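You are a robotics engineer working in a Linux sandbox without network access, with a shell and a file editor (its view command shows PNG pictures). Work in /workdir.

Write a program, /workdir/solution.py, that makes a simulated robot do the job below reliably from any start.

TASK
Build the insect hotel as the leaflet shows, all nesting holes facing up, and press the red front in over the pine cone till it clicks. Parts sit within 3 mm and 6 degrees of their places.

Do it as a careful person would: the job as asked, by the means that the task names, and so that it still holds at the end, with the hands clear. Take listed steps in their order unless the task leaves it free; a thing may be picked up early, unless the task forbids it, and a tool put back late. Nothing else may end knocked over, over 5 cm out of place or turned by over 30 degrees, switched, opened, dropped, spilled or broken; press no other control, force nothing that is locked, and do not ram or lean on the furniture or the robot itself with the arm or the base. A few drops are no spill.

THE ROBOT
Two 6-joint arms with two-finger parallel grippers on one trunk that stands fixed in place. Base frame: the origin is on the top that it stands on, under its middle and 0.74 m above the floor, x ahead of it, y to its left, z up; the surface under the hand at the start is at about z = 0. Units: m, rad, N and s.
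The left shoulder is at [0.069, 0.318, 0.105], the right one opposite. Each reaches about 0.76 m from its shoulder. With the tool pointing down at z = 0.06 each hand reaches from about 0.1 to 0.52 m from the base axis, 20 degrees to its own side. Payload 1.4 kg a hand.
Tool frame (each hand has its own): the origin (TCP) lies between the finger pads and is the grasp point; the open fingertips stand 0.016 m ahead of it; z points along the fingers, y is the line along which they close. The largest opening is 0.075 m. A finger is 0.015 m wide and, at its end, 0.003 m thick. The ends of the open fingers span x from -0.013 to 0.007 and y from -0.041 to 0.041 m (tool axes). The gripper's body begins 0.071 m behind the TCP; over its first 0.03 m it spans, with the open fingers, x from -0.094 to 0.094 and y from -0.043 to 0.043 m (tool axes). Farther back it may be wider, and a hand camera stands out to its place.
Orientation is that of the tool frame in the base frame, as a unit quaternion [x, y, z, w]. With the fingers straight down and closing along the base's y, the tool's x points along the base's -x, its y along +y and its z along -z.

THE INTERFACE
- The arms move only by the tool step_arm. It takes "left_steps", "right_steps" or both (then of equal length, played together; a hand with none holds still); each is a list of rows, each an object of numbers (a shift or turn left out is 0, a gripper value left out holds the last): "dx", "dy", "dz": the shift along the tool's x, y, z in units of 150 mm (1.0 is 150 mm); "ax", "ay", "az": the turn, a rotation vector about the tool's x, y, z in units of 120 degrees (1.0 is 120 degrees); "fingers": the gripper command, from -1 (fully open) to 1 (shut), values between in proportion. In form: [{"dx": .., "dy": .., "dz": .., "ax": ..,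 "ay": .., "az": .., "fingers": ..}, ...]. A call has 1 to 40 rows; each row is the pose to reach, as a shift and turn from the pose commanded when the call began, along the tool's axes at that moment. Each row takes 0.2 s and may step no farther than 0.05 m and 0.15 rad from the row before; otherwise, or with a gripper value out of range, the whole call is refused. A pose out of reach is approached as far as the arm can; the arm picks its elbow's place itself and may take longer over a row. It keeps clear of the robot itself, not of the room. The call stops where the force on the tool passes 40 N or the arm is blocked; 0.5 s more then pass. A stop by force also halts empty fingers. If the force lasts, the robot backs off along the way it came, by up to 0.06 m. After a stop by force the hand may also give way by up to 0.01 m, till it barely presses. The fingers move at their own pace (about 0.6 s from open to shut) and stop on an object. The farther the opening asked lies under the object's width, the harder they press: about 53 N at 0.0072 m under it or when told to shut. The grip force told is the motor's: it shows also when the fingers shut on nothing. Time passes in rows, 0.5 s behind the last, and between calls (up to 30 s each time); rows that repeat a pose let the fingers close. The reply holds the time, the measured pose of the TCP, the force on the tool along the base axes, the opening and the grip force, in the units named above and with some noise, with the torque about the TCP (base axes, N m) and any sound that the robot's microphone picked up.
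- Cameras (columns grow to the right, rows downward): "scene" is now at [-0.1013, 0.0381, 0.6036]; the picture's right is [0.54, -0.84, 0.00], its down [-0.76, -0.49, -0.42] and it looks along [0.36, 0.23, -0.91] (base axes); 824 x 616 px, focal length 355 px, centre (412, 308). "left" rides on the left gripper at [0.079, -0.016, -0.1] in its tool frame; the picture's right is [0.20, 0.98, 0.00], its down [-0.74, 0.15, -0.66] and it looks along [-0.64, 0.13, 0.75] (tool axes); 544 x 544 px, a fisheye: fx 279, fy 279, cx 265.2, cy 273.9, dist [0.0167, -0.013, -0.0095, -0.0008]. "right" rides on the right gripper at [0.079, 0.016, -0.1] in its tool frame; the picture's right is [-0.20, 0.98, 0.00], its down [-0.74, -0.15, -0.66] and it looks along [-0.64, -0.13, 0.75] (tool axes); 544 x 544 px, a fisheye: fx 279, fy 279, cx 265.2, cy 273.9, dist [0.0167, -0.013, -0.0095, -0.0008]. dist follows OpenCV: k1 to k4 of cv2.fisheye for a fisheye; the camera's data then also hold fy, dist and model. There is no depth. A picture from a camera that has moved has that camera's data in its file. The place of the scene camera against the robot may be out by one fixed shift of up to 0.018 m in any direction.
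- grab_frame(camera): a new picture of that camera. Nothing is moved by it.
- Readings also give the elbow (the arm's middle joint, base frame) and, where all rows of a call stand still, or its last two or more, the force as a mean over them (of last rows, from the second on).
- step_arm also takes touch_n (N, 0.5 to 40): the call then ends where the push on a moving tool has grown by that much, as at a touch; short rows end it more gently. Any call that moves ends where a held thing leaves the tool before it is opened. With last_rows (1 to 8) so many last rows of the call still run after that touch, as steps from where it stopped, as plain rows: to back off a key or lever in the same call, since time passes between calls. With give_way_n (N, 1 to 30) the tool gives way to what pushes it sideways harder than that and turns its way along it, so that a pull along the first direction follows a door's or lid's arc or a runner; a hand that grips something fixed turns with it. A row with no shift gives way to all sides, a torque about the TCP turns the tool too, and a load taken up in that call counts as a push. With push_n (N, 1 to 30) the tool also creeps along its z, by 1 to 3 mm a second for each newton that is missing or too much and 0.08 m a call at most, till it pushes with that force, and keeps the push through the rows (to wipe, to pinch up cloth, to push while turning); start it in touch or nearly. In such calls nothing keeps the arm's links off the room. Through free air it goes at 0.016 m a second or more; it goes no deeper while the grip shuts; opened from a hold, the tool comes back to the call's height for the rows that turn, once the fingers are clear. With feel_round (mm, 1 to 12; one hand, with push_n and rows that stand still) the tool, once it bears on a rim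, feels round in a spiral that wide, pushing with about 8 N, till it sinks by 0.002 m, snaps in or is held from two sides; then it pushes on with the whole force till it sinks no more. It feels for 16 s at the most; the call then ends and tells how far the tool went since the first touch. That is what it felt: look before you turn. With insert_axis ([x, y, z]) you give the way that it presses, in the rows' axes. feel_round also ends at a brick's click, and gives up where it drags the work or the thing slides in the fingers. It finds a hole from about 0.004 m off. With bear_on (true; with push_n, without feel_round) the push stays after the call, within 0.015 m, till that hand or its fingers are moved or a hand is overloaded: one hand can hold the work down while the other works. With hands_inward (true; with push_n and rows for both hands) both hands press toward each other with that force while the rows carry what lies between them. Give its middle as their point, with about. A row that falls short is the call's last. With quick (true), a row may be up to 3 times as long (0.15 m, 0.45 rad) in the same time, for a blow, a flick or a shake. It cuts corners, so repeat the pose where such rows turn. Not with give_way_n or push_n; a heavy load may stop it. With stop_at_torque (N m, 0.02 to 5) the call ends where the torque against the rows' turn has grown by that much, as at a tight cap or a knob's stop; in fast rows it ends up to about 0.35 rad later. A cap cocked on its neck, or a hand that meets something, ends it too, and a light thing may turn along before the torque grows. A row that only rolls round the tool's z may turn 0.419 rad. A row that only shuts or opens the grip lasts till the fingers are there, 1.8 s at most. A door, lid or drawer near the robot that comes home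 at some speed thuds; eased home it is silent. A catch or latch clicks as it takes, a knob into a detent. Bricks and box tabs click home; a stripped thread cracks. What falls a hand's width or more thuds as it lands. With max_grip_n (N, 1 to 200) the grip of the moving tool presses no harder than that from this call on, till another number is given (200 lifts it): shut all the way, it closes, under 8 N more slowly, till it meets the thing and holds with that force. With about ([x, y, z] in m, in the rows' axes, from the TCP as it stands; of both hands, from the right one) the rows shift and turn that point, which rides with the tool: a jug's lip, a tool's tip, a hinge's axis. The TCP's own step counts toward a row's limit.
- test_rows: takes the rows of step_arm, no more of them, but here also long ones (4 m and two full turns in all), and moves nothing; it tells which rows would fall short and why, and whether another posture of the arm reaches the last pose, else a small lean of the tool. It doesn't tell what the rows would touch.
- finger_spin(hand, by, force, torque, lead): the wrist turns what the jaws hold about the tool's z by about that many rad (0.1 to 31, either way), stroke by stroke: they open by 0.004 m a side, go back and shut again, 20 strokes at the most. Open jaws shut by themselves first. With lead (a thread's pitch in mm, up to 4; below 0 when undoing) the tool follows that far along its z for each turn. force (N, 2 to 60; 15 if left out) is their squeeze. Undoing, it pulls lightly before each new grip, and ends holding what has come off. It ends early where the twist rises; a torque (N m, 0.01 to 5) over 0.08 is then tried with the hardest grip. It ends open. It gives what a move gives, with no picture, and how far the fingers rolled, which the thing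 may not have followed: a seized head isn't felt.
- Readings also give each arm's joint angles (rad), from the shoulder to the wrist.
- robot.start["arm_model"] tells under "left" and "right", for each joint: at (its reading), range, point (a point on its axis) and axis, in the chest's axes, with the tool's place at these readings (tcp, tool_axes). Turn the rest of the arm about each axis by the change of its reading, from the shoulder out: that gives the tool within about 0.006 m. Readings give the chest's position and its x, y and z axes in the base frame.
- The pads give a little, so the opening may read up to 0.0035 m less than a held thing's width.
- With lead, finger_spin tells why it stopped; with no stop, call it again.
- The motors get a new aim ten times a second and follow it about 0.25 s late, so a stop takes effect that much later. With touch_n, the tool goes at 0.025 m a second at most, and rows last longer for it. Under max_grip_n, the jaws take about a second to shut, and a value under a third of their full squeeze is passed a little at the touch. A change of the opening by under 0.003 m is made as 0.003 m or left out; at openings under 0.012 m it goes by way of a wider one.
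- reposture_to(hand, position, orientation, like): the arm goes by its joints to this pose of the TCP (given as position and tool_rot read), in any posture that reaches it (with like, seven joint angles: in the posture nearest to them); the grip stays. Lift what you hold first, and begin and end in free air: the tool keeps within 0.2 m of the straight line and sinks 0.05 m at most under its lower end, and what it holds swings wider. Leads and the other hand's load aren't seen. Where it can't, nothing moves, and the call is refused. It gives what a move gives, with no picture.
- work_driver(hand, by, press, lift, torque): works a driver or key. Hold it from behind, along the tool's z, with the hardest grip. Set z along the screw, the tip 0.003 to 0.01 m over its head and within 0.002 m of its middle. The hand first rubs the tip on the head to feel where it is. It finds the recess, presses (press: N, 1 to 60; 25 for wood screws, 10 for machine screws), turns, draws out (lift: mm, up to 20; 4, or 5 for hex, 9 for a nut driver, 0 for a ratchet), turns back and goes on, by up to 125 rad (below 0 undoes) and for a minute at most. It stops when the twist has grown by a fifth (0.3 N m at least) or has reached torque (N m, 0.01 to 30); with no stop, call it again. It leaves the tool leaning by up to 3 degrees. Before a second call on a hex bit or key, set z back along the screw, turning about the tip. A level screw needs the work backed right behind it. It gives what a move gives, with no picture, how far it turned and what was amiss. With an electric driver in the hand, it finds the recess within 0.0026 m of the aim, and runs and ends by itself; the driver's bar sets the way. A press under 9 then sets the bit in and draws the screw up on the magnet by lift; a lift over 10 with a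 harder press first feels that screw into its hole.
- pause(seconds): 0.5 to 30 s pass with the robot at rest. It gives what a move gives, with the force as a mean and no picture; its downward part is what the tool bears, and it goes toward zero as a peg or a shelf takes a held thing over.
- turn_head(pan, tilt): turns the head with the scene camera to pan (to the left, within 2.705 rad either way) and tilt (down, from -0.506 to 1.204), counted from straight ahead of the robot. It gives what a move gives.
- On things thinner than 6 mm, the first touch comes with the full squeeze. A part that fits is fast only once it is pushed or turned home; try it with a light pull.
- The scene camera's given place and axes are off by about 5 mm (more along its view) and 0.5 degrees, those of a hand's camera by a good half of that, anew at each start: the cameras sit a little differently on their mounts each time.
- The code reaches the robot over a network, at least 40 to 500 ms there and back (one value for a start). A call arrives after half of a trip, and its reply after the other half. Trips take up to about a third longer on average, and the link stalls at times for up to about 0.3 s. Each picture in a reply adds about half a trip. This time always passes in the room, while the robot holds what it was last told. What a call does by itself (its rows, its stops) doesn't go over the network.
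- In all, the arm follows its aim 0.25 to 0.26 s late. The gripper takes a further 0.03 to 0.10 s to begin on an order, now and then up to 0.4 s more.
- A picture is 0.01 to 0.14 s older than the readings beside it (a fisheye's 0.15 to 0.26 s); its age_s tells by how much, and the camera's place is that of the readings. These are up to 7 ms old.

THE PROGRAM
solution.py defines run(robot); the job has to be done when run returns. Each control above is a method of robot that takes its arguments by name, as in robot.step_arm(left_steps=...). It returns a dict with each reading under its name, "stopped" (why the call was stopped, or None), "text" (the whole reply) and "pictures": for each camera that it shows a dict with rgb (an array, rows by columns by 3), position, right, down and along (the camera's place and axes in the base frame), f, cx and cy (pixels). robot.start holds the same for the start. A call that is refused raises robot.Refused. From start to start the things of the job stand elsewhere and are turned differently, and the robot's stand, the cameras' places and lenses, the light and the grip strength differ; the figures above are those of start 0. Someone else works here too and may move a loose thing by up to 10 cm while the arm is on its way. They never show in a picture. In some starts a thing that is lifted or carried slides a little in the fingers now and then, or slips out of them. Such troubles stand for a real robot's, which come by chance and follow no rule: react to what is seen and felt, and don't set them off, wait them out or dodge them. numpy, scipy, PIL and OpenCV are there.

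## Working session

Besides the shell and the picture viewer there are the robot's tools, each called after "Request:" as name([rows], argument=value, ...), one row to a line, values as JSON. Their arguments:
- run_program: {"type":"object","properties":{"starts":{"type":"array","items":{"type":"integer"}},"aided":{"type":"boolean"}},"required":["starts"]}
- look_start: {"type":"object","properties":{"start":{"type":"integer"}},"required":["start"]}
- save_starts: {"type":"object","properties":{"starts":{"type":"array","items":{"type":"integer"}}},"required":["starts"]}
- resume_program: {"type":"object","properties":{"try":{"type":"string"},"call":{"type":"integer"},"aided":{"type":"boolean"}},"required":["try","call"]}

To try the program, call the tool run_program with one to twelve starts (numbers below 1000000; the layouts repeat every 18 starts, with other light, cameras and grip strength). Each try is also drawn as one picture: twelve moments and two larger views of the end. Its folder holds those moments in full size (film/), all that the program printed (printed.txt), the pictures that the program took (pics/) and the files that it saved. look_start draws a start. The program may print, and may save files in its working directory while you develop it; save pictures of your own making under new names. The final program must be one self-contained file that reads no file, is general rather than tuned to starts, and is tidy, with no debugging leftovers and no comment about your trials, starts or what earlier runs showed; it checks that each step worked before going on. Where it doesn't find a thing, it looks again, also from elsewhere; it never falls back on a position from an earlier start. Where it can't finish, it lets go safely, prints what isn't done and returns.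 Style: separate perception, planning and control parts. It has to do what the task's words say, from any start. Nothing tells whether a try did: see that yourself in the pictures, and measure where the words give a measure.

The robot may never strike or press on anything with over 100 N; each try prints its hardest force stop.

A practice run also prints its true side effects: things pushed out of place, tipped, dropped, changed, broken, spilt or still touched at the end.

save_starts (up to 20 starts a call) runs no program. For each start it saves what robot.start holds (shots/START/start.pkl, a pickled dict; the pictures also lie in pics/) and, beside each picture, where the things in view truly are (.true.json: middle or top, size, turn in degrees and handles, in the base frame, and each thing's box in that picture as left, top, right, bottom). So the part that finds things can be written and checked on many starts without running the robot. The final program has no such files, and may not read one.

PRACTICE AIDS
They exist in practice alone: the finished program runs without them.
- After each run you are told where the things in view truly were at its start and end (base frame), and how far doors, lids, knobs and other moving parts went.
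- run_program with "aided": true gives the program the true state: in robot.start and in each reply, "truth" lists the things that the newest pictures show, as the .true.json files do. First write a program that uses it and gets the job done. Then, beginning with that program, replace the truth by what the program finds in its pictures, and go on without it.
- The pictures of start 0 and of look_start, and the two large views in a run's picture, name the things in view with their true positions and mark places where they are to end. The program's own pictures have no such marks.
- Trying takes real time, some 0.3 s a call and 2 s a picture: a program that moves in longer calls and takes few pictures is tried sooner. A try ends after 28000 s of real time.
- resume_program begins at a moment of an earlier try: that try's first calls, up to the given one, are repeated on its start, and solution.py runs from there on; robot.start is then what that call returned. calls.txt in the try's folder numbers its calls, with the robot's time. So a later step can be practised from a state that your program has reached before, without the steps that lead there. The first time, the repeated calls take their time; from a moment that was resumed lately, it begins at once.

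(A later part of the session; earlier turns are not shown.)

```bash
cd /workdir; ls -la . src dev; wc -l src/*.py
```

```text
.:
total 108
drwxr-xr-x  9 agent agent  4096 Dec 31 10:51 .
drwxr-xr-x 22 root  root   4096 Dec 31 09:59 ..
drwxr-xr-x  2 agent agent  4096 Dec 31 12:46 dev
drwxr-xr-x  2 agent agent  4096 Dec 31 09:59 pics
drwxr-xr-x 13 agent agent  4096 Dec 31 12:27 runs
drwxr-xr-x 20 agent agent  4096 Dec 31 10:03 shots
-rw-r--r--  1 agent agent 64234 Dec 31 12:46 solution.py
drwxr-xr-x  2 agent agent  4096 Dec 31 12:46 src
drwxr-xr-x  3 agent agent  4096 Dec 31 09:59 start0
drwxr-xr-x  2 agent agent  4096 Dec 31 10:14 view

dev:
total 116
drwxr-xr-x 2 agent agent 4096 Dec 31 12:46 .
drwxr-xr-x 9 agent agent 4096 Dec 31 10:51 ..
-rw-r--r-- 1 agent agent  937 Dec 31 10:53 G.pkl
-rw-r--r-- 1 agent agent  278 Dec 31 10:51 H17.pkl
-rw-r--r-- 1 agent agent 4797 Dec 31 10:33 ba.py
-rw-r--r-- 1 agent agent 3125 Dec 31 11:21 base.py
-rwxr-xr-x 1 agent agent  237 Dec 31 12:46 build.sh
-rw-r--r-- 1 agent agent 1090 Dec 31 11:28 cal0.py
-rw-r--r-- 1 agent agent 2141 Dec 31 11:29 cal1.py
-rw-r--r-- 1 agent agent 2342 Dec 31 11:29 cal2.py
-rw-r--r-- 1 agent agent 1526 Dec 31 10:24 e1.py
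-rw-r--r-- 1 agent agent 1418 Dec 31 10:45 e2.py
-rw-r--r-- 1 agent agent 1047 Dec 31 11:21 e3.py
-rw-r--r-- 1 agent agent 1283 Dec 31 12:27 e4.py
-rw-r--r-- 1 agent agent 2646 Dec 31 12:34 fing.py
-rw-r--r-- 1 agent agent 2898 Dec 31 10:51 geo.py
-rw-r--r-- 1 agent agent 4263 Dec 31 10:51 geo2.py
-rw-r--r-- 1 agent agent 1858 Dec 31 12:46 hooks.py
-rw-r--r-- 1 agent agent  883 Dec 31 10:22 k0.py
-rw-r--r-- 1 agent agent 1478 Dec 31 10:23 kin.py
-rw-r--r-- 1 agent agent 1227 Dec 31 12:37 lib.py
-rw-r--r-- 1 agent agent  529 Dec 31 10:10 ls_truth.py
-rw-r--r-- 1 agent agent 1398 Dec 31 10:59 orth.py
-rw-r--r-- 1 agent agent  675 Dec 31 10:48 pp.py
-rw-r--r-- 1 agent agent  524 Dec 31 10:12 sheet.py
-rw-r--r-- 1 agent agent 1685 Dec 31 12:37 t.py
-rw-r--r-- 1 agent agent 2188 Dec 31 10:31 truecam.py

src:
total 84
drwxr-xr-x 2 agent agent  4096 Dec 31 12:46 .
drwxr-xr-x 9 agent agent  4096 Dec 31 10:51 ..
-rw-r--r-- 1 agent agent 12115 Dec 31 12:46 a_geometry.py
-rw-r--r-- 1 agent agent 13202 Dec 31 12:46 b_kit.py
-rw-r--r-- 1 agent agent  9481 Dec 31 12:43 c1_view.py
-rw-r--r-- 1 agent agent  3906 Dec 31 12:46 c2_calibration.py
-rw-r--r-- 1 agent agent  4232 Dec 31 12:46 c3_scene.py
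-rw-r--r-- 1 agent agent  6928 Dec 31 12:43 d1_room.py
-rw-r--r-- 1 agent agent  6249 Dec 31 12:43 e_control.py
-rw-r--r-- 1 agent agent  6263 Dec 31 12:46 f_job.py
  269 src/a_geometry.py
  233 src/b_kit.py
  178 src/c1_view.py
   79 src/c2_calibration.py
   94 src/c3_scene.py
  124 src/d1_room.py
  127 src/e_control.py
  130 src/f_job.py
 1234 total
```

```bash
cd /workdir; cat src/a_geometry.py src/b_kit.py
```

```text
"""Builds the insect hotel of the leaflet with two arms.

The parts of this file: geometry and kinematics, the kit's shapes, perception,
planning, control and the job itself. Poses are 4 x 4 matrices in the base
frame, lengths are metres unless a comment says millimetres.
"""
import contextlib
import copy
import functools
import itertools

import cv2
import numpy as np
from scipy import ndimage
from scipy.spatial import ConvexHull
from scipy.spatial.transform import Rotation

# =============================================================================
# Geometry and kinematics
# =============================================================================

MM = 1e-3
DEG = np.pi / 180
HANDS = ("left", "right")
OTHER = {"left": "right", "right": "left"}


def make_pose(position=(0, 0, 0), rotation=None):
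    pose = np.eye(4)
    pose[:3, 3] = position
    if rotation is not None:
        pose[:3, :3] = rotation
    return pose


def turn(axis, angle):
    """A pure rotation about the coordinate axis 0, 1 or 2, as a pose; a stack of them for many angles."""
    pose = np.tile(np.eye(4), (*np.shape(angle), 1, 1))
    i, j = (axis + 1) % 3, (axis + 2) % 3
    pose[..., i, i] = pose[..., j, j] = np.cos(angle)
    pose[..., j, i] = np.sin(angle)
    pose[..., i, j] = -pose[..., j, i]
    return pose


def shift(x=0.0, y=0.0, z=0.0):
    return make_pose((x, y, z))


def level_pose(x, y, z, yaw):
    return shift(x, y, z) @ turn(2, yaw)


def yaw_of(pose):
    return np.arctan2(pose[1, 0], pose[0, 0])


def inverse(pose):
    return np.linalg.inv(pose)


def apply(pose, points):
    """The points carried by a pose, or by each of a stack of poses."""
    origin = pose[:3, 3] if pose.ndim == 2 else pose[..., None, :3, 3]
    return np.asarray(points) @ np.swapaxes(pose[..., :3, :3], -1, -2) + origin


def unit(vectors):
    return vectors / np.maximum(np.linalg.norm(vectors, axis=-1, keepdims=True), 1e-12)


def nudged(pose, change):
    """The pose shifted by change[:3] and turned about its own origin by change[3:], in base axes."""
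    change = np.asarray(change, float)
    result = pose + np.zeros((*change.shape[:-1], 4, 4))
    result[..., :3, :3] = Rotation.from_rotvec(change[..., 3:]).as_matrix() @ pose[..., :3, :3]
    result[..., :3, 3] += change[..., :3]
    return result


def difference(pose, reference):
    """The change that `nudged` needs to take the reference to the pose."""
    rotation = Rotation.from_matrix(pose[..., :3, :3] @ np.swapaxes(reference[..., :3, :3], -1, -2))
    return np.concatenate([pose[..., :3, 3] - reference[..., :3, 3], rotation.as_rotvec()], axis=-1)


def gap(pose, reference):
    """The distance and the angle between two poses."""
    change = difference(pose, reference)
    return np.linalg.norm(change[..., :3], axis=-1), np.linalg.norm(change[..., 3:], axis=-1)


def spread(position, angle, axes=None):
    """The information matrix of a pose known to these standard deviations along the given axes."""
    sigma = np.concatenate([np.broadcast_to(position, 3), np.broadcast_to(angle, 3)])
    basis = np.eye(6) if axes is None else np.kron(np.eye(2), axes[:3, :3])
    return basis @ np.diag(sigma ** -2.0) @ basis.T


def carried(information, source, target):
    """What is known about the source pose, as information about a target pose that is rigid with it."""
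    lever = np.eye(6)
    lever[:3, 3:] = np.cross(np.eye(3), source[:3, 3] - target[:3, 3]).T
    return lever.T @ information @ lever


class Kinematics:
    """One arm. Its six angles are zero with the upper arm upright, the forearm level and the tool down."""

    SHOULDER, UPPER_ARM, FOREARM, WRIST = 0.02, 0.264, (0.245, 0.06), 0.074
    TOOL = np.array([0.044, 0.0, 0.1663])
    AXES = [(2, 1), (1, 1), (1, 1), (1, 1), (0, -1), (2, -1)]
    JOINTS = [0, 1, 3, 4, 5, 6]

    def __init__(self, hand, start):
        model = start["arm_model"][hand]
        self.base = np.add(start["chest position"], [*model["point"][0][:2], model["point"][1][2]])
        mirror = np.sign(model["axis"][0][2])
        signs = np.array([mirror, 1, 1, 1, mirror, mirror])
        zero = np.array([0, 0, 1, 1, 1, 0]) * np.pi / 2
        self.limits = np.sort((np.array(model["range"])[self.JOINTS].T - zero) * signs, axis=0)
        self.links = np.array([make_pose(self.base), shift(self.SHOULDER), shift(z=self.UPPER_ARM),
                               shift(self.FOREARM[0], 0, self.FOREARM[1]), shift(z=-self.WRIST), shift(),
                               turn(1, np.pi) @ make_pose(self.TOOL)])

    def frames(self, angles, links=None):
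        """The frames in which the six joints turn, then the tool's, for one posture or a stack of them."""
        links = self.links if links is None else links
        frames = [links[0] + np.zeros((*angles.shape[:-1], 4, 4))]
        for joint, (axis, sign) in enumerate(self.AXES):
            frames.append(frames[-1] @ turn(axis, sign * angles[..., joint]) @ links[joint + 1])
        return np.stack(frames, axis=-3)

    def tool(self, angles):
        return self.frames(angles)[..., -1, :, :]

    def axes(self, frames):
        return np.stack([sign * frames[..., joint, :3, axis] for joint, (axis, sign) in enumerate(self.AXES)], axis=-2)

    def torques(self, angles, point, force):
        """The joint torques with which the arm exerts this force at this point."""
        frames = self.frames(angles)
        return np.sum(np.cross(point - frames[:6, :3, 3], force) * self.axes(frames), axis=-1)

    def angles(self, tool):
        """The angles for a tool pose or a stack of them; NaN beyond the arm's length."""
        rotation = tool[..., :3, :3]
        wrist = tool[..., :3, 3] - rotation @ self.TOOL - self.base
        swing = np.arctan2(wrist[..., 1], wrist[..., 0])
        cos, sin = np.cos(swing)[..., None], np.sin(swing)[..., None]
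        rotation = rotation * [-1, 1, -1]
        outward = cos * rotation[..., 0, :] + sin * rotation[..., 1, :]
        across = cos * rotation[..., 1, :] - sin * rotation[..., 0, :]
        pitch = np.arctan2(outward[..., 2], rotation[..., 2, 2])
        lean = np.arcsin(np.clip(across[..., 2], -1, 1))
        roll = -np.arctan2(across[..., 0], across[..., 1])
        x = np.hypot(wrist[..., 0], wrist[..., 1]) - self.SHOULDER + self.WRIST * np.sin(pitch)
        z = wrist[..., 2] + self.WRIST * np.cos(pitch)
        upper, fore = self.UPPER_ARM, np.hypot(*self.FOREARM)
        with np.errstate(invalid="ignore"):
            bend = np.arccos((x * x + z * z - upper ** 2 - fore ** 2) / (2 * upper * fore))
        shoulder = np.arctan2(x, z) - np.arctan2(fore * np.sin(bend), upper + fore * np.cos(bend))
        elbow = bend - np.arctan2(*self.FOREARM)
        return np.stack([swing, shoulder, elbow, pitch - shoulder - elbow, lean, roll], axis=-1)

    def margin(self, angles):
        """How far the joints stay from their ends and the elbow from stretching (rad); negative when beyond."""
        room = np.minimum(angles - self.limits[0], self.limits[1] - angles).min(axis=-1)
        bend = angles[..., 2] + np.arctan2(*self.FOREARM)
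        return np.nan_to_num(np.minimum(room, 0.5 * (bend - 0.25)), nan=-1.0)


class Solid:
    """A convex body, given by its corners."""

    def __init__(self, corners):
        self.corners = np.asarray(corners, float)
        self.hull = ConvexHull(self.corners)
        first = np.unique(self.hull.equations.round(6) + 0.0, axis=0, return_index=True)[1]
        self.planes = self.hull.equations[first]

    def distance(self, points):
        """A lower bound of the distance to the body; negative inside."""
        return (points @ self.planes[:, :3].T + self.planes[:, 3]).max(axis=-1)

    def hides(self, points, eye, grown):
        """Which lines of sight from the points to the eye pass through the body, grown by so much."""
        start = points @ self.planes[:, :3].T + self.planes[:, 3] - grown
        slope = self.planes[:, :3] @ eye + self.planes[:, 3] - grown - start
        crossing = -start / np.where(np.abs(slope) < 1e-12, 1e-12, slope)
        enters = np.where(slope <= -1e-12, crossing, 0.0).max(axis=1)
        leaves = np.where(slope > -1e-12, crossing, 1.0).min(axis=1)
        return np.maximum(enters, 0.0) < np.minimum(leaves, 1.0)

    def edges(self):
        """Each edge's two ends and the normals of its two faces."""
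        normals = self.hull.equations[:, :3]
        for face, neighbours in enumerate(self.hull.neighbors):
            for corner, other in enumerate(neighbours):
                if other > face and normals[face] @ normals[other] < 0.99999:
                    start, end = self.corners[np.delete(self.hull.simplices[face], corner)]
                    yield start, end, normals[face], normals[other]


def prism(outline, bottom, top):
    """An upright prism over a convex outline, all in millimetres."""
    return Solid([(x * MM, y * MM, z * MM) for x, y in outline for z in (bottom, top)])


def box(xs, ys, zs):
    """A box between two values along each axis, in millimetres."""
    return prism(itertools.product(xs, ys), *zs)


def turned_body(profile, centre=(0, 0), sides=28):
    """A body of revolution about an upright axis from (radius, height) pairs, in millimetres."""
    angles = np.arange(sides) * 2 * np.pi / sides
    return Solid([((centre[0] + r * np.cos(a)) * MM, (centre[1] + r * np.sin(a)) * MM, z * MM)
                  for r, z in profile for a in angles])


class Shape:
    """A union of convex solids, with sample points along all edges that a camera can see on it.

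    `holes` are (x, y, z, radius) in millimetres: round openings in a face that looks up.
    """

    def __init__(self, solids, holes=(), spacing=3 * MM):
        self.solids = solids
        self.holes = np.reshape(holes, (-1, 4)) * MM
        self.corners = np.vstack([solid.corners for solid in solids])
        self.radius = np.linalg.norm(self.corners, axis=1).max()
        rows = []
        for solid in solids:
            for start, end, first, second in solid.edges():
                count = max(1, round(np.linalg.norm(end - start) / spacing))
                for share in (np.arange(count) + 0.5) / count:
                    rows.append([start + share * (end - start), unit(end - start), first, second])
        rows = list(np.array(rows)[self._stands_out(np.array(rows))])
        for x, y, z, radius in self.holes:
            for angle in np.linspace(0, 2 * np.pi, max(4, round(2 * np.pi * radius / spacing)), endpoint=False):
                cos, sin = np.cos(angle), np.sin(angle)
                rows.append([(x + radius * cos, y + radius * sin, z), (-sin, cos, 0), (0, 0, 1), (0, 0, 1)])
        self.points, self.tangents, self.first, self.second = np.array(rows, float).transpose(1, 0, 2)
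        bend = np.sum(self.first * self.second, axis=1)
        self.on_hole = bend > 0.999999
        self.smooth = (bend > 0.85) & ~self.on_hole

    def _stands_out(self, rows):
        """Which edge samples are not mere seams between two solids."""
        points, first, second = rows[:, 0], rows[:, 2], rows[:, 3]
        bend = np.sum(first * second, axis=1, keepdims=True)
        beside = [points + 0.2 * MM * unit(a - bend * b) - 0.02 * MM * b for a, b in ((first, second), (second, first))]
        return (self.distance(beside[0]) > 0) & (self.distance(beside[1]) > 0)

    def distance(self, points):
        return np.min([solid.distance(points) for solid in self.solids], axis=0)

    def hides(self, points, eye, grown=0.0):
        return np.any([solid.hides(points, eye, grown) for solid in self.solids], axis=0)

    def visible(self, eye):
        """The indices of the edge samples that show as edges from this point."""
        sight = unit(eye - self.points)
        first, second = np.sum(sight * self.first, axis=1), np.sum(sight * self.second, axis=1)
        outline = first * second < 0
        crease = ~self.smooth & (np.minimum(first, second) > np.where(self.on_hole, 0.25, 0.05))
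        chosen = np.flatnonzero(outline | crease)
        return chosen[~self.hides(self.points[chosen], eye, -0.15 * MM)]


# =============================================================================
# The shapes of the gripper and of the kit, in millimetres
# =============================================================================

SIDES = (1, -1)
FULL_OPENING = 75 * MM
PINCH = shift(-1 * MM, 0, 8 * MM)


def finger_solids(opening, sections):
    """Both fingers from their cross-sections: (z, front x, back x, inner y, outer y)."""
    half = opening / 2 / MM
    return [Solid(MM * np.array([(x, side * (half + y), z) for z, front, back, inner, outer in pair
                                 for x in (front, back) for y in (inner, outer)]))
            for side in SIDES for pair in zip(sections, sections[1:])]


FINGER_LOOKS = [(12.5, 7.5, -8, 0, 1.9), (-13.8, 7.5, -27.9, 0.1, 6.4), (-48.5, 7.5, -54, 1.7, 20.6)]
FINGER_BULK = [(15, 7.5, -8, 0, 2.5), (-12, 7.5, -36, 0, 6.5), (-56, 7.5, -92, 0, 24)]
FINGER_RAIL = Shape([box((-100, 10), (-70, 70), (-90, -54))], spacing=1)
PALM = box((-97, 7), (-43, 43), (-100, -56))
CAMERA_BOX = Solid(MM * np.array([(x, y, z) for x, z in ((77, -100), (93, -84), (108, -98), (92, -115))
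                                  for y in (-38, 38)]))
CAMERA_BRACKET = box((-15, 92), (-20, 20), (-125, -105))
ARM_LINKS = [(joint, Shape([box(*sizes)], spacing=1)) for joint, sizes in (
    (1, ((-60, 35), (-48, 48), (-105, 35))), (2, ((-32, 32), (-45, 45), (-264, 35))),
    (3, ((-275, 35), (-42, 42), (-45, 35))), (4, ((-90, 45), (-35, 35), (-35, 74))))]


@functools.lru_cache(maxsize=None)
def gripper_shape(opening):
    """What of the gripper stands in the way of its own camera."""
    return Shape(finger_solids(opening, FINGER_BULK) + [box((-100, 10), (-70, 70), (-200, -54))], spacing=1)


MAT_TOP, FLOOR, RIM, APEX, GABLE_BASE = 12, 20, 72, 158.1, 67
ROOF_WALL, DOVETAIL = 14.2, 74.2


def along_roof(side, from_apex, inward):
    """A point of the hotel's left (1) or right (-1) roof wall."""
    return APEX - (from_apex + inward) / 2 ** 0.5, side * (from_apex - inward) / 2 ** 0.5


def hotel_shape():
    """The frame. Its origin lies on the table under the middle of its box, x points to the gable."""
    walls, length, inner_apex = (FLOOR, RIM), (APEX - GABLE_BASE) * 2 ** 0.5, APEX - ROOF_WALL * 2 ** 0.5
    solids = [prism([(-67, -91), (-67, 91), (67, 91), (67, -91), (APEX, 0)], MAT_TOP, FLOOR),
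              prism([(126, inner_apex - 126), (126, 126 - inner_apex), (inner_apex, 0)], 13, 66),
              prism([(APEX, 0), (APEX + 6.4, 6.4), (APEX + 6.4, -6.4), (APEX + 12.8, 0)], MAT_TOP, 91.5)]
    for side in SIDES:
        solids += [box((59 * side, 67 * side), (-91, 91), walls), box((-59, 59), (83 * side, 91 * side), walls),
                   prism([(67, 40 * side), (67, (inner_apex - 67) * side), (inner_apex - 40, 40 * side)], 13, 66)]
        for half in SIDES:
            solids += [box((55 * side, 66 * side), (5 * half, 90 * half), walls),
                       box((5 * half, 66 * half), (79 * side, 90 * side), walls)]
        for outline in ([(7, 7), (ROOF_WALL, ROOF_WALL), (length - ROOF_WALL, ROOF_WALL), (length - 7, 7)],
                        [(0, 0), (7, 7), (DOVETAIL - 13.5, 7), (DOVETAIL - 10, 0)],
                        [(length, 0), (length - 7, 7), (DOVETAIL + 13.5, 7), (DOVETAIL + 10, 0)]):
            solids.append(prism([along_roof(side, *point) for point in outline], *walls))
    return Shape(solids)


def tray_shape():
    """The mat with the hotel's jig, the tube rack and the stands for the boards, in the jig's axes."""
    solids = [box((-84, 195), (-400, 400), (0, MAT_TOP)), box((-78.5, -68.5), (-79, 79), (MAT_TOP, 24))]
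    solids += [box(xs, (149, 371), (MAT_TOP, 19)) for xs in ((-71, -63), (-37, -3), (23, 31))]
    solids += [box((-70, 30), ys, (MAT_TOP, 19)) for ys in ((149, 157), (183, 217), (243, 277), (303, 337), (363, 371))]
    for side in SIDES:
        solids.append(box((-64, 15), (92.5 * side, 102.5 * side), (MAT_TOP, 24)))
        solids += [box(xs, (y + 5.3 * side, y + 15.3 * side), (MAT_TOP, 23))
                   for xs in ((53, 72), (138, 157)) for y in (-165, -225, -290, -355)]
    return Shape(solids, spacing=5 * MM)


HOTEL, TRAY = hotel_shape(), tray_shape()
HOTEL_IN_JIG = Shape(HOTEL.solids + TRAY.solids, spacing=4 * MM)
HOTEL_COLOUR = (29, 47, 0.22)
TABLE_TOP = box((-400, 290), (-660, 620), (-1, 1))
BACKDROP = [box((255 + 0.45 * height, 600), (-700, 700), (0, height + 30)) for height in range(0, 330, 30)]

UPRIGHT, ON_ITS_SIDE, ON_ITS_FACE, UPSIDE_DOWN = np.eye(4), turn(1, np.pi / 2), turn(0, np.pi / 2), turn(0, np.pi)


class Kind:
    """A sort of part. In its own axes z is up as it sits in the hotel.

    `colour` is a range of hue (degrees) and the least saturation, `turns` the number of its
    symmetries about z, `rests` the ways in which it can lie. Each of its `grips` is a closing axis,
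    the width across it, the point to pinch and a cost; the tool may come from any side.
    """

    def __init__(self, name, shape, colour, turns, rests, grips, weight=0.3, squeeze=200):
        self.name, self.shape, self.colour, self.rests, self.squeeze = name, shape, colour, rests, squeeze
        self.weight, self.round = weight, turns > 2
        self.symmetries = turn(2, np.arange(turns) * 2 * np.pi / turns)
        self.bottom, self.top = shape.corners[:, 2].min(), shape.corners[:, 2].max()
        pitches = np.arange(-180, 180, 10) * DEG
        closing = {0: turn(2, np.pi / 2), 1: np.eye(4), 2: turn(0, np.pi / 2)}
        grasps = [(make_pose(MM * np.array(point)) @ closing[axis] @ turn(2, yaw) @ turn(1, np.pi - pitch) @ inverse(PINCH),
                   width * MM, cost)
                  for axis, width, point, cost, yaws in grips
                  for yaw in np.arange(yaws) * 2 * np.pi / yaws for pitch in pitches]
        grasps = [grasp for grasp in grasps if self._fits_the_hand(*grasp[:2])]
        self.grasps, self.widths, self.grasp_costs = (np.array(column) for column in zip(*grasps))

    def _fits_the_hand(self, grasp, width):
        points = apply(inverse(grasp), self.shape.points)
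        return (min(solid.distance(points).min() for solid in (PALM, CAMERA_BOX)) > 8 * MM
                and gripper_shape(round(width + 2 * MM, 3)).distance(points).min() > 0)


def block_shape(xs, ys, holes):
    return Shape([box((-xs / 2, xs / 2), (-ys / 2, ys / 2), (-34, 34))], holes)


def divider_kind(name, length, notch):
    """A divider with its notch in the upper (1) or the lower (-1) half."""
    solids = [box((-length / 2, length / 2), (-4.7, 4.7), (-26 * notch, 0))]
    solids += [box((5 * side, length / 2 * side), (-4.7, 4.7), (0, 26 * notch)) for side in SIDES]
    grips = [(1, 9.4, (x, 0, 10), abs(x) / 60, 1) for x in ((-20, 20, -42, 42) if notch > 0 else (0, -55, 55))]
    grips += [(2, 52, (x, 3, 0), 1, 2) for x in (-35, 35)]
    return Kind(name, Shape(solids), (24, 48, 0.17), 2, [UPRIGHT, ON_ITS_FACE], grips)


def front_shape():
    slots = [(9.3, -39.5, 39.5), (20.2, 13, 34.5), (20.2, -34.5, -13), (45.9, -10.6, 10.6)]
    return Shape([prism([(-29, -70), (-29, 70), (41, 0)], -3, 3), turned_body([(5, 3), (8, 21)], sides=16)]
                 + [box((x - 30.9, x - 27.1), ys, (0, 3.05)) for x, *ys in slots])


def board_shape():
    return Shape([box((-72.5, 72.5), (-4.3, 4.3), (-39.5, 39.5)),
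                  prism([(-9.75, -4.3), (9.75, -4.3), (-13.25, -11.3), (13.25, -11.3)], -31.5, 20)])


TUBE = Kind("bamboo tube", Shape([turned_body([(11.8, -34), (11.8, 34)])], [(0, 0, 34, 6.8)]),
            (39, 64, 0.27), 24, [UPRIGHT, ON_ITS_SIDE],
            [(1, 24, (0, 0, 28), 0, 1), (1, 24, (0, 0, 18), 0.2, 1), (1, 24, (0, 0, -18), 0.2, 1)])
BLOCK = Kind("drilled block",
             block_shape(49, 24, [(x * side, -5.5 * side, 34, radius) for side in SIDES
                                  for x, radius in ((-17, 2.6), (-4, 3.6), (8, 2.1), (18, 1.7))]),
             (21, 36, 0.27), 2, [UPRIGHT, ON_ITS_SIDE, ON_ITS_FACE],
             [(0, 49, (0, 0, 28), 0, 1), (0, 49, (0, 0, -18), 0.3, 1), (1, 24, (0, 0, 28), 0, 1)]
             + [(1, 24, (12 * side, 0, z), 0.4, 1) for side in SIDES for z in (22, -18)])
BRICK = Kind("nesting brick",
             block_shape(49, 73, [(11.6 * (i - 1.5), 11.6 * (j - 2.5), 34, 2.75) for i in range(4) for j in range(6)]),
             (10, 23, 0.3), 2, [UPRIGHT, ON_ITS_SIDE, ON_ITS_FACE],
             [(0, 49, (0, 0, 27), 0, 1), (0, 49, (0, 0, 14), 0.3, 1), (2, 68, (0, 0, 0), 1, 2)]
             + [(0, 49, (0, 16 * side, 16), 0.4, 1) for side in SIDES])
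BUNDLE = Kind("reed bundle", Shape([turned_body([(23.5, -34), (23.5, 34)])]), (35, 58, 0.25), 24,
              [UPRIGHT, ON_ITS_SIDE], [(1, 47.5, (0, 0, 27), 0, 1), (1, 47.5, (0, 0, -15), 0.3, 1)])
CONE = Kind("pine cone",
            Shape([turned_body([(10, -20.5), (18, -14), (20.5, -4), (19, 6), (14, 15), (7, 20.5)], sides=16)]),
            (10, 38, 0.18), 24, [UPRIGHT], [(1, 42, (0, 0, 0), 0, 1)], squeeze=20)
SHORT_DIVIDER, LONG_DIVIDER = divider_kind("short divider", 117, 1), divider_kind("long divider", 165, -1)
FRONT = Kind("red front", front_shape(), (-16, 9, 0.4), 1, [UPRIGHT], [(1, 15, (0, 0, 16), 0, 12)])
BOARD = Kind("roof board", board_shape(), (80, 170, 0.2), 1, [UPRIGHT, turn(0, -np.pi / 2), turn(0, np.pi / 2)],
             [(1, 8.6, (x, 0, z), abs(x) / 80, 2) for x, z in ((0, 32), (-45, 28), (45, 28))])
KINDS = [FRONT, BOARD, BRICK, LONG_DIVIDER, SHORT_DIVIDER, BUNDLE, TUBE, BLOCK, CONE]


class Seat:
    """A part's place in the hotel and the way into it.

    The fits are tighter than the arm is exact, so each way in leads a corner of the part (`lead`,
    in the part's axes) into the opening and then slides it along walls or neighbours, against which
    the soft arm gives way. A step of `way` is that corner's shift in x and y, its height over the
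    rim, and the part's lean toward x and y and its turn, in degrees. The part ends `depth` under
    the rim; where the fingers find no room it may be let go up to `drop` higher.
    """

    def __init__(self, kind, x, y, way, lead=None, yaw=0, depth=RIM - FLOOR, drop=0):
        self.kind, self.depth, self.drop = kind, depth * MM, drop * MM
        self.lead = make_pose(MM * np.array(lead)) if lead else shift(z=kind.bottom)
        self.pose = level_pose(x * MM, y * MM, (RIM - depth) * MM - self.lead[2, 3], yaw * DEG)
        self.way = np.array([self.step(*step) for step in way])
        self.above = shift(z=20 * MM) @ self.way[0]

    def step(self, x, y, height, lean_x=0, lean_y=0, yaw=0):
        change = [x * MM, y * MM, height * MM + self.depth, -lean_y * DEG, lean_x * DEG, yaw * DEG]
        return self.pose @ nudged(self.lead, change) @ inverse(self.lead)


def divider_seat(kind, length, yaw):
    """One end feels for its groove, then the other."""
    way = [(7, 0, 4, -5), (7, 0, -4, -5), (-5, 0, -4, -5), (-6, 6, -4, -5), (-6, -6, -4, -5), (-6, 0, -4, -5),
           (-6, 0, -5, 1), (-6, 0, -5, 1, 0, 3), (-6, 0, -5, 1, 0, -3), (-5, 0, -6, 1), (-2, 0, -16)]
    return Seat(kind, 0, 0, way, (-length / 2, 0, -26), yaw)


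def corner_tube_seat(far, left):
    way = [(-2.5 * far, -12 * left, 5), (-2.5 * far, -12 * left, -12), (2 * far, -12 * left, -12),
           (3 * far, 4 * left, -14)]
    return Seat(TUBE, -29.85 + 12.55 * far, 41.85 + 24.75 * left, way, drop=20)


def block_seat(place):
    """Each block but the first comes in along the one before it."""
    aside = -5 if place else 5
    way = [(3, 5, 4, -8), (3, aside, 4, -8), (3, aside, -3.5, -8), (-7, aside, -3.5, -8), (-5, aside, -14), (-2, -4, -14)]
    return Seat(BLOCK, -29.85, -66.6 + 24.5 * place, way, (-24.5, 0, -34), drop=20)


def board_seat(side):
    """The board finds the roof wall and the ridge post, then its key slides over into the groove."""
    eave = -side
    way = [(4 * eave, 6, 4, 8 * eave), (-5 * eave, -6, 4, 8 * eave), (-5 * eave, -6, -4, 8 * eave),
           (9 * eave, -6, -4, 8 * eave), (6 * eave, -6, -8), (0, -3, -16)]
    return Seat(BOARD, *along_roof(side, DOVETAIL, -4.5), way, (13 * eave, -11, -31.5), -90 + 45 * side)


SEATS = [
    divider_seat(SHORT_DIVIDER, 117, 0),
    divider_seat(LONG_DIVIDER, 165, 90),
    *[corner_tube_seat(far, left) for left in SIDES for far in SIDES],
    Seat(TUBE, -42.4, 41.85, [(12.5, 0, 5), (12.5, 0, -12), (-4, 0, -14)], drop=20),
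    Seat(TUBE, -17.3, 41.85, [(13, 0, 5), (-5, 0, 5), (-4, 0, -14)], drop=20),
    *[block_seat(place) for place in range(3)],
    Seat(BRICK, 29.85, 41.85, [(3, -3, 4, -8, 6), (3, -3, -3.5, -8, 6), (-7, 7, -3.5, -8, 6), (-5, 5, -14)],
         (-24.5, 36.5, -34), drop=20),
    Seat(BUNDLE, 29.85, -29.4, [(3, -5, 4, -8), (3, -5, -3.5, -8), (-6, -5, -3.5, -8), (-5, -5, -14), (0, 4, -14)],
         (-23.5, 0, -34), drop=20),
    Seat(TUBE, 17.3, -66.6, [(3, -6, 5), (3, 3, 5), (3, 3, -12), (-4, -4, -14)], drop=20),
    Seat(TUBE, 42.4, -66.6, [(6, -6, 5), (-5, 5, 5), (-5, 5, -12), (0, -4, -14)], drop=20),
    Seat(CONE, 93, 0, [(0, 0, 5), (0, 0, -14)], drop=22),
    Seat(FRONT, 96.4, 0, [(-4, 0, 4, 6), (-4, 0, -3.5, 6), (7, 0, -3.5, 6), (7, 0, -4, 2, 0, 2), (7, 0, -5, 0, 0, -2),
                          (4, 0, -7)], (41, 0, -3), depth=6),
    board_seat(1),
    board_seat(-1),
]
```

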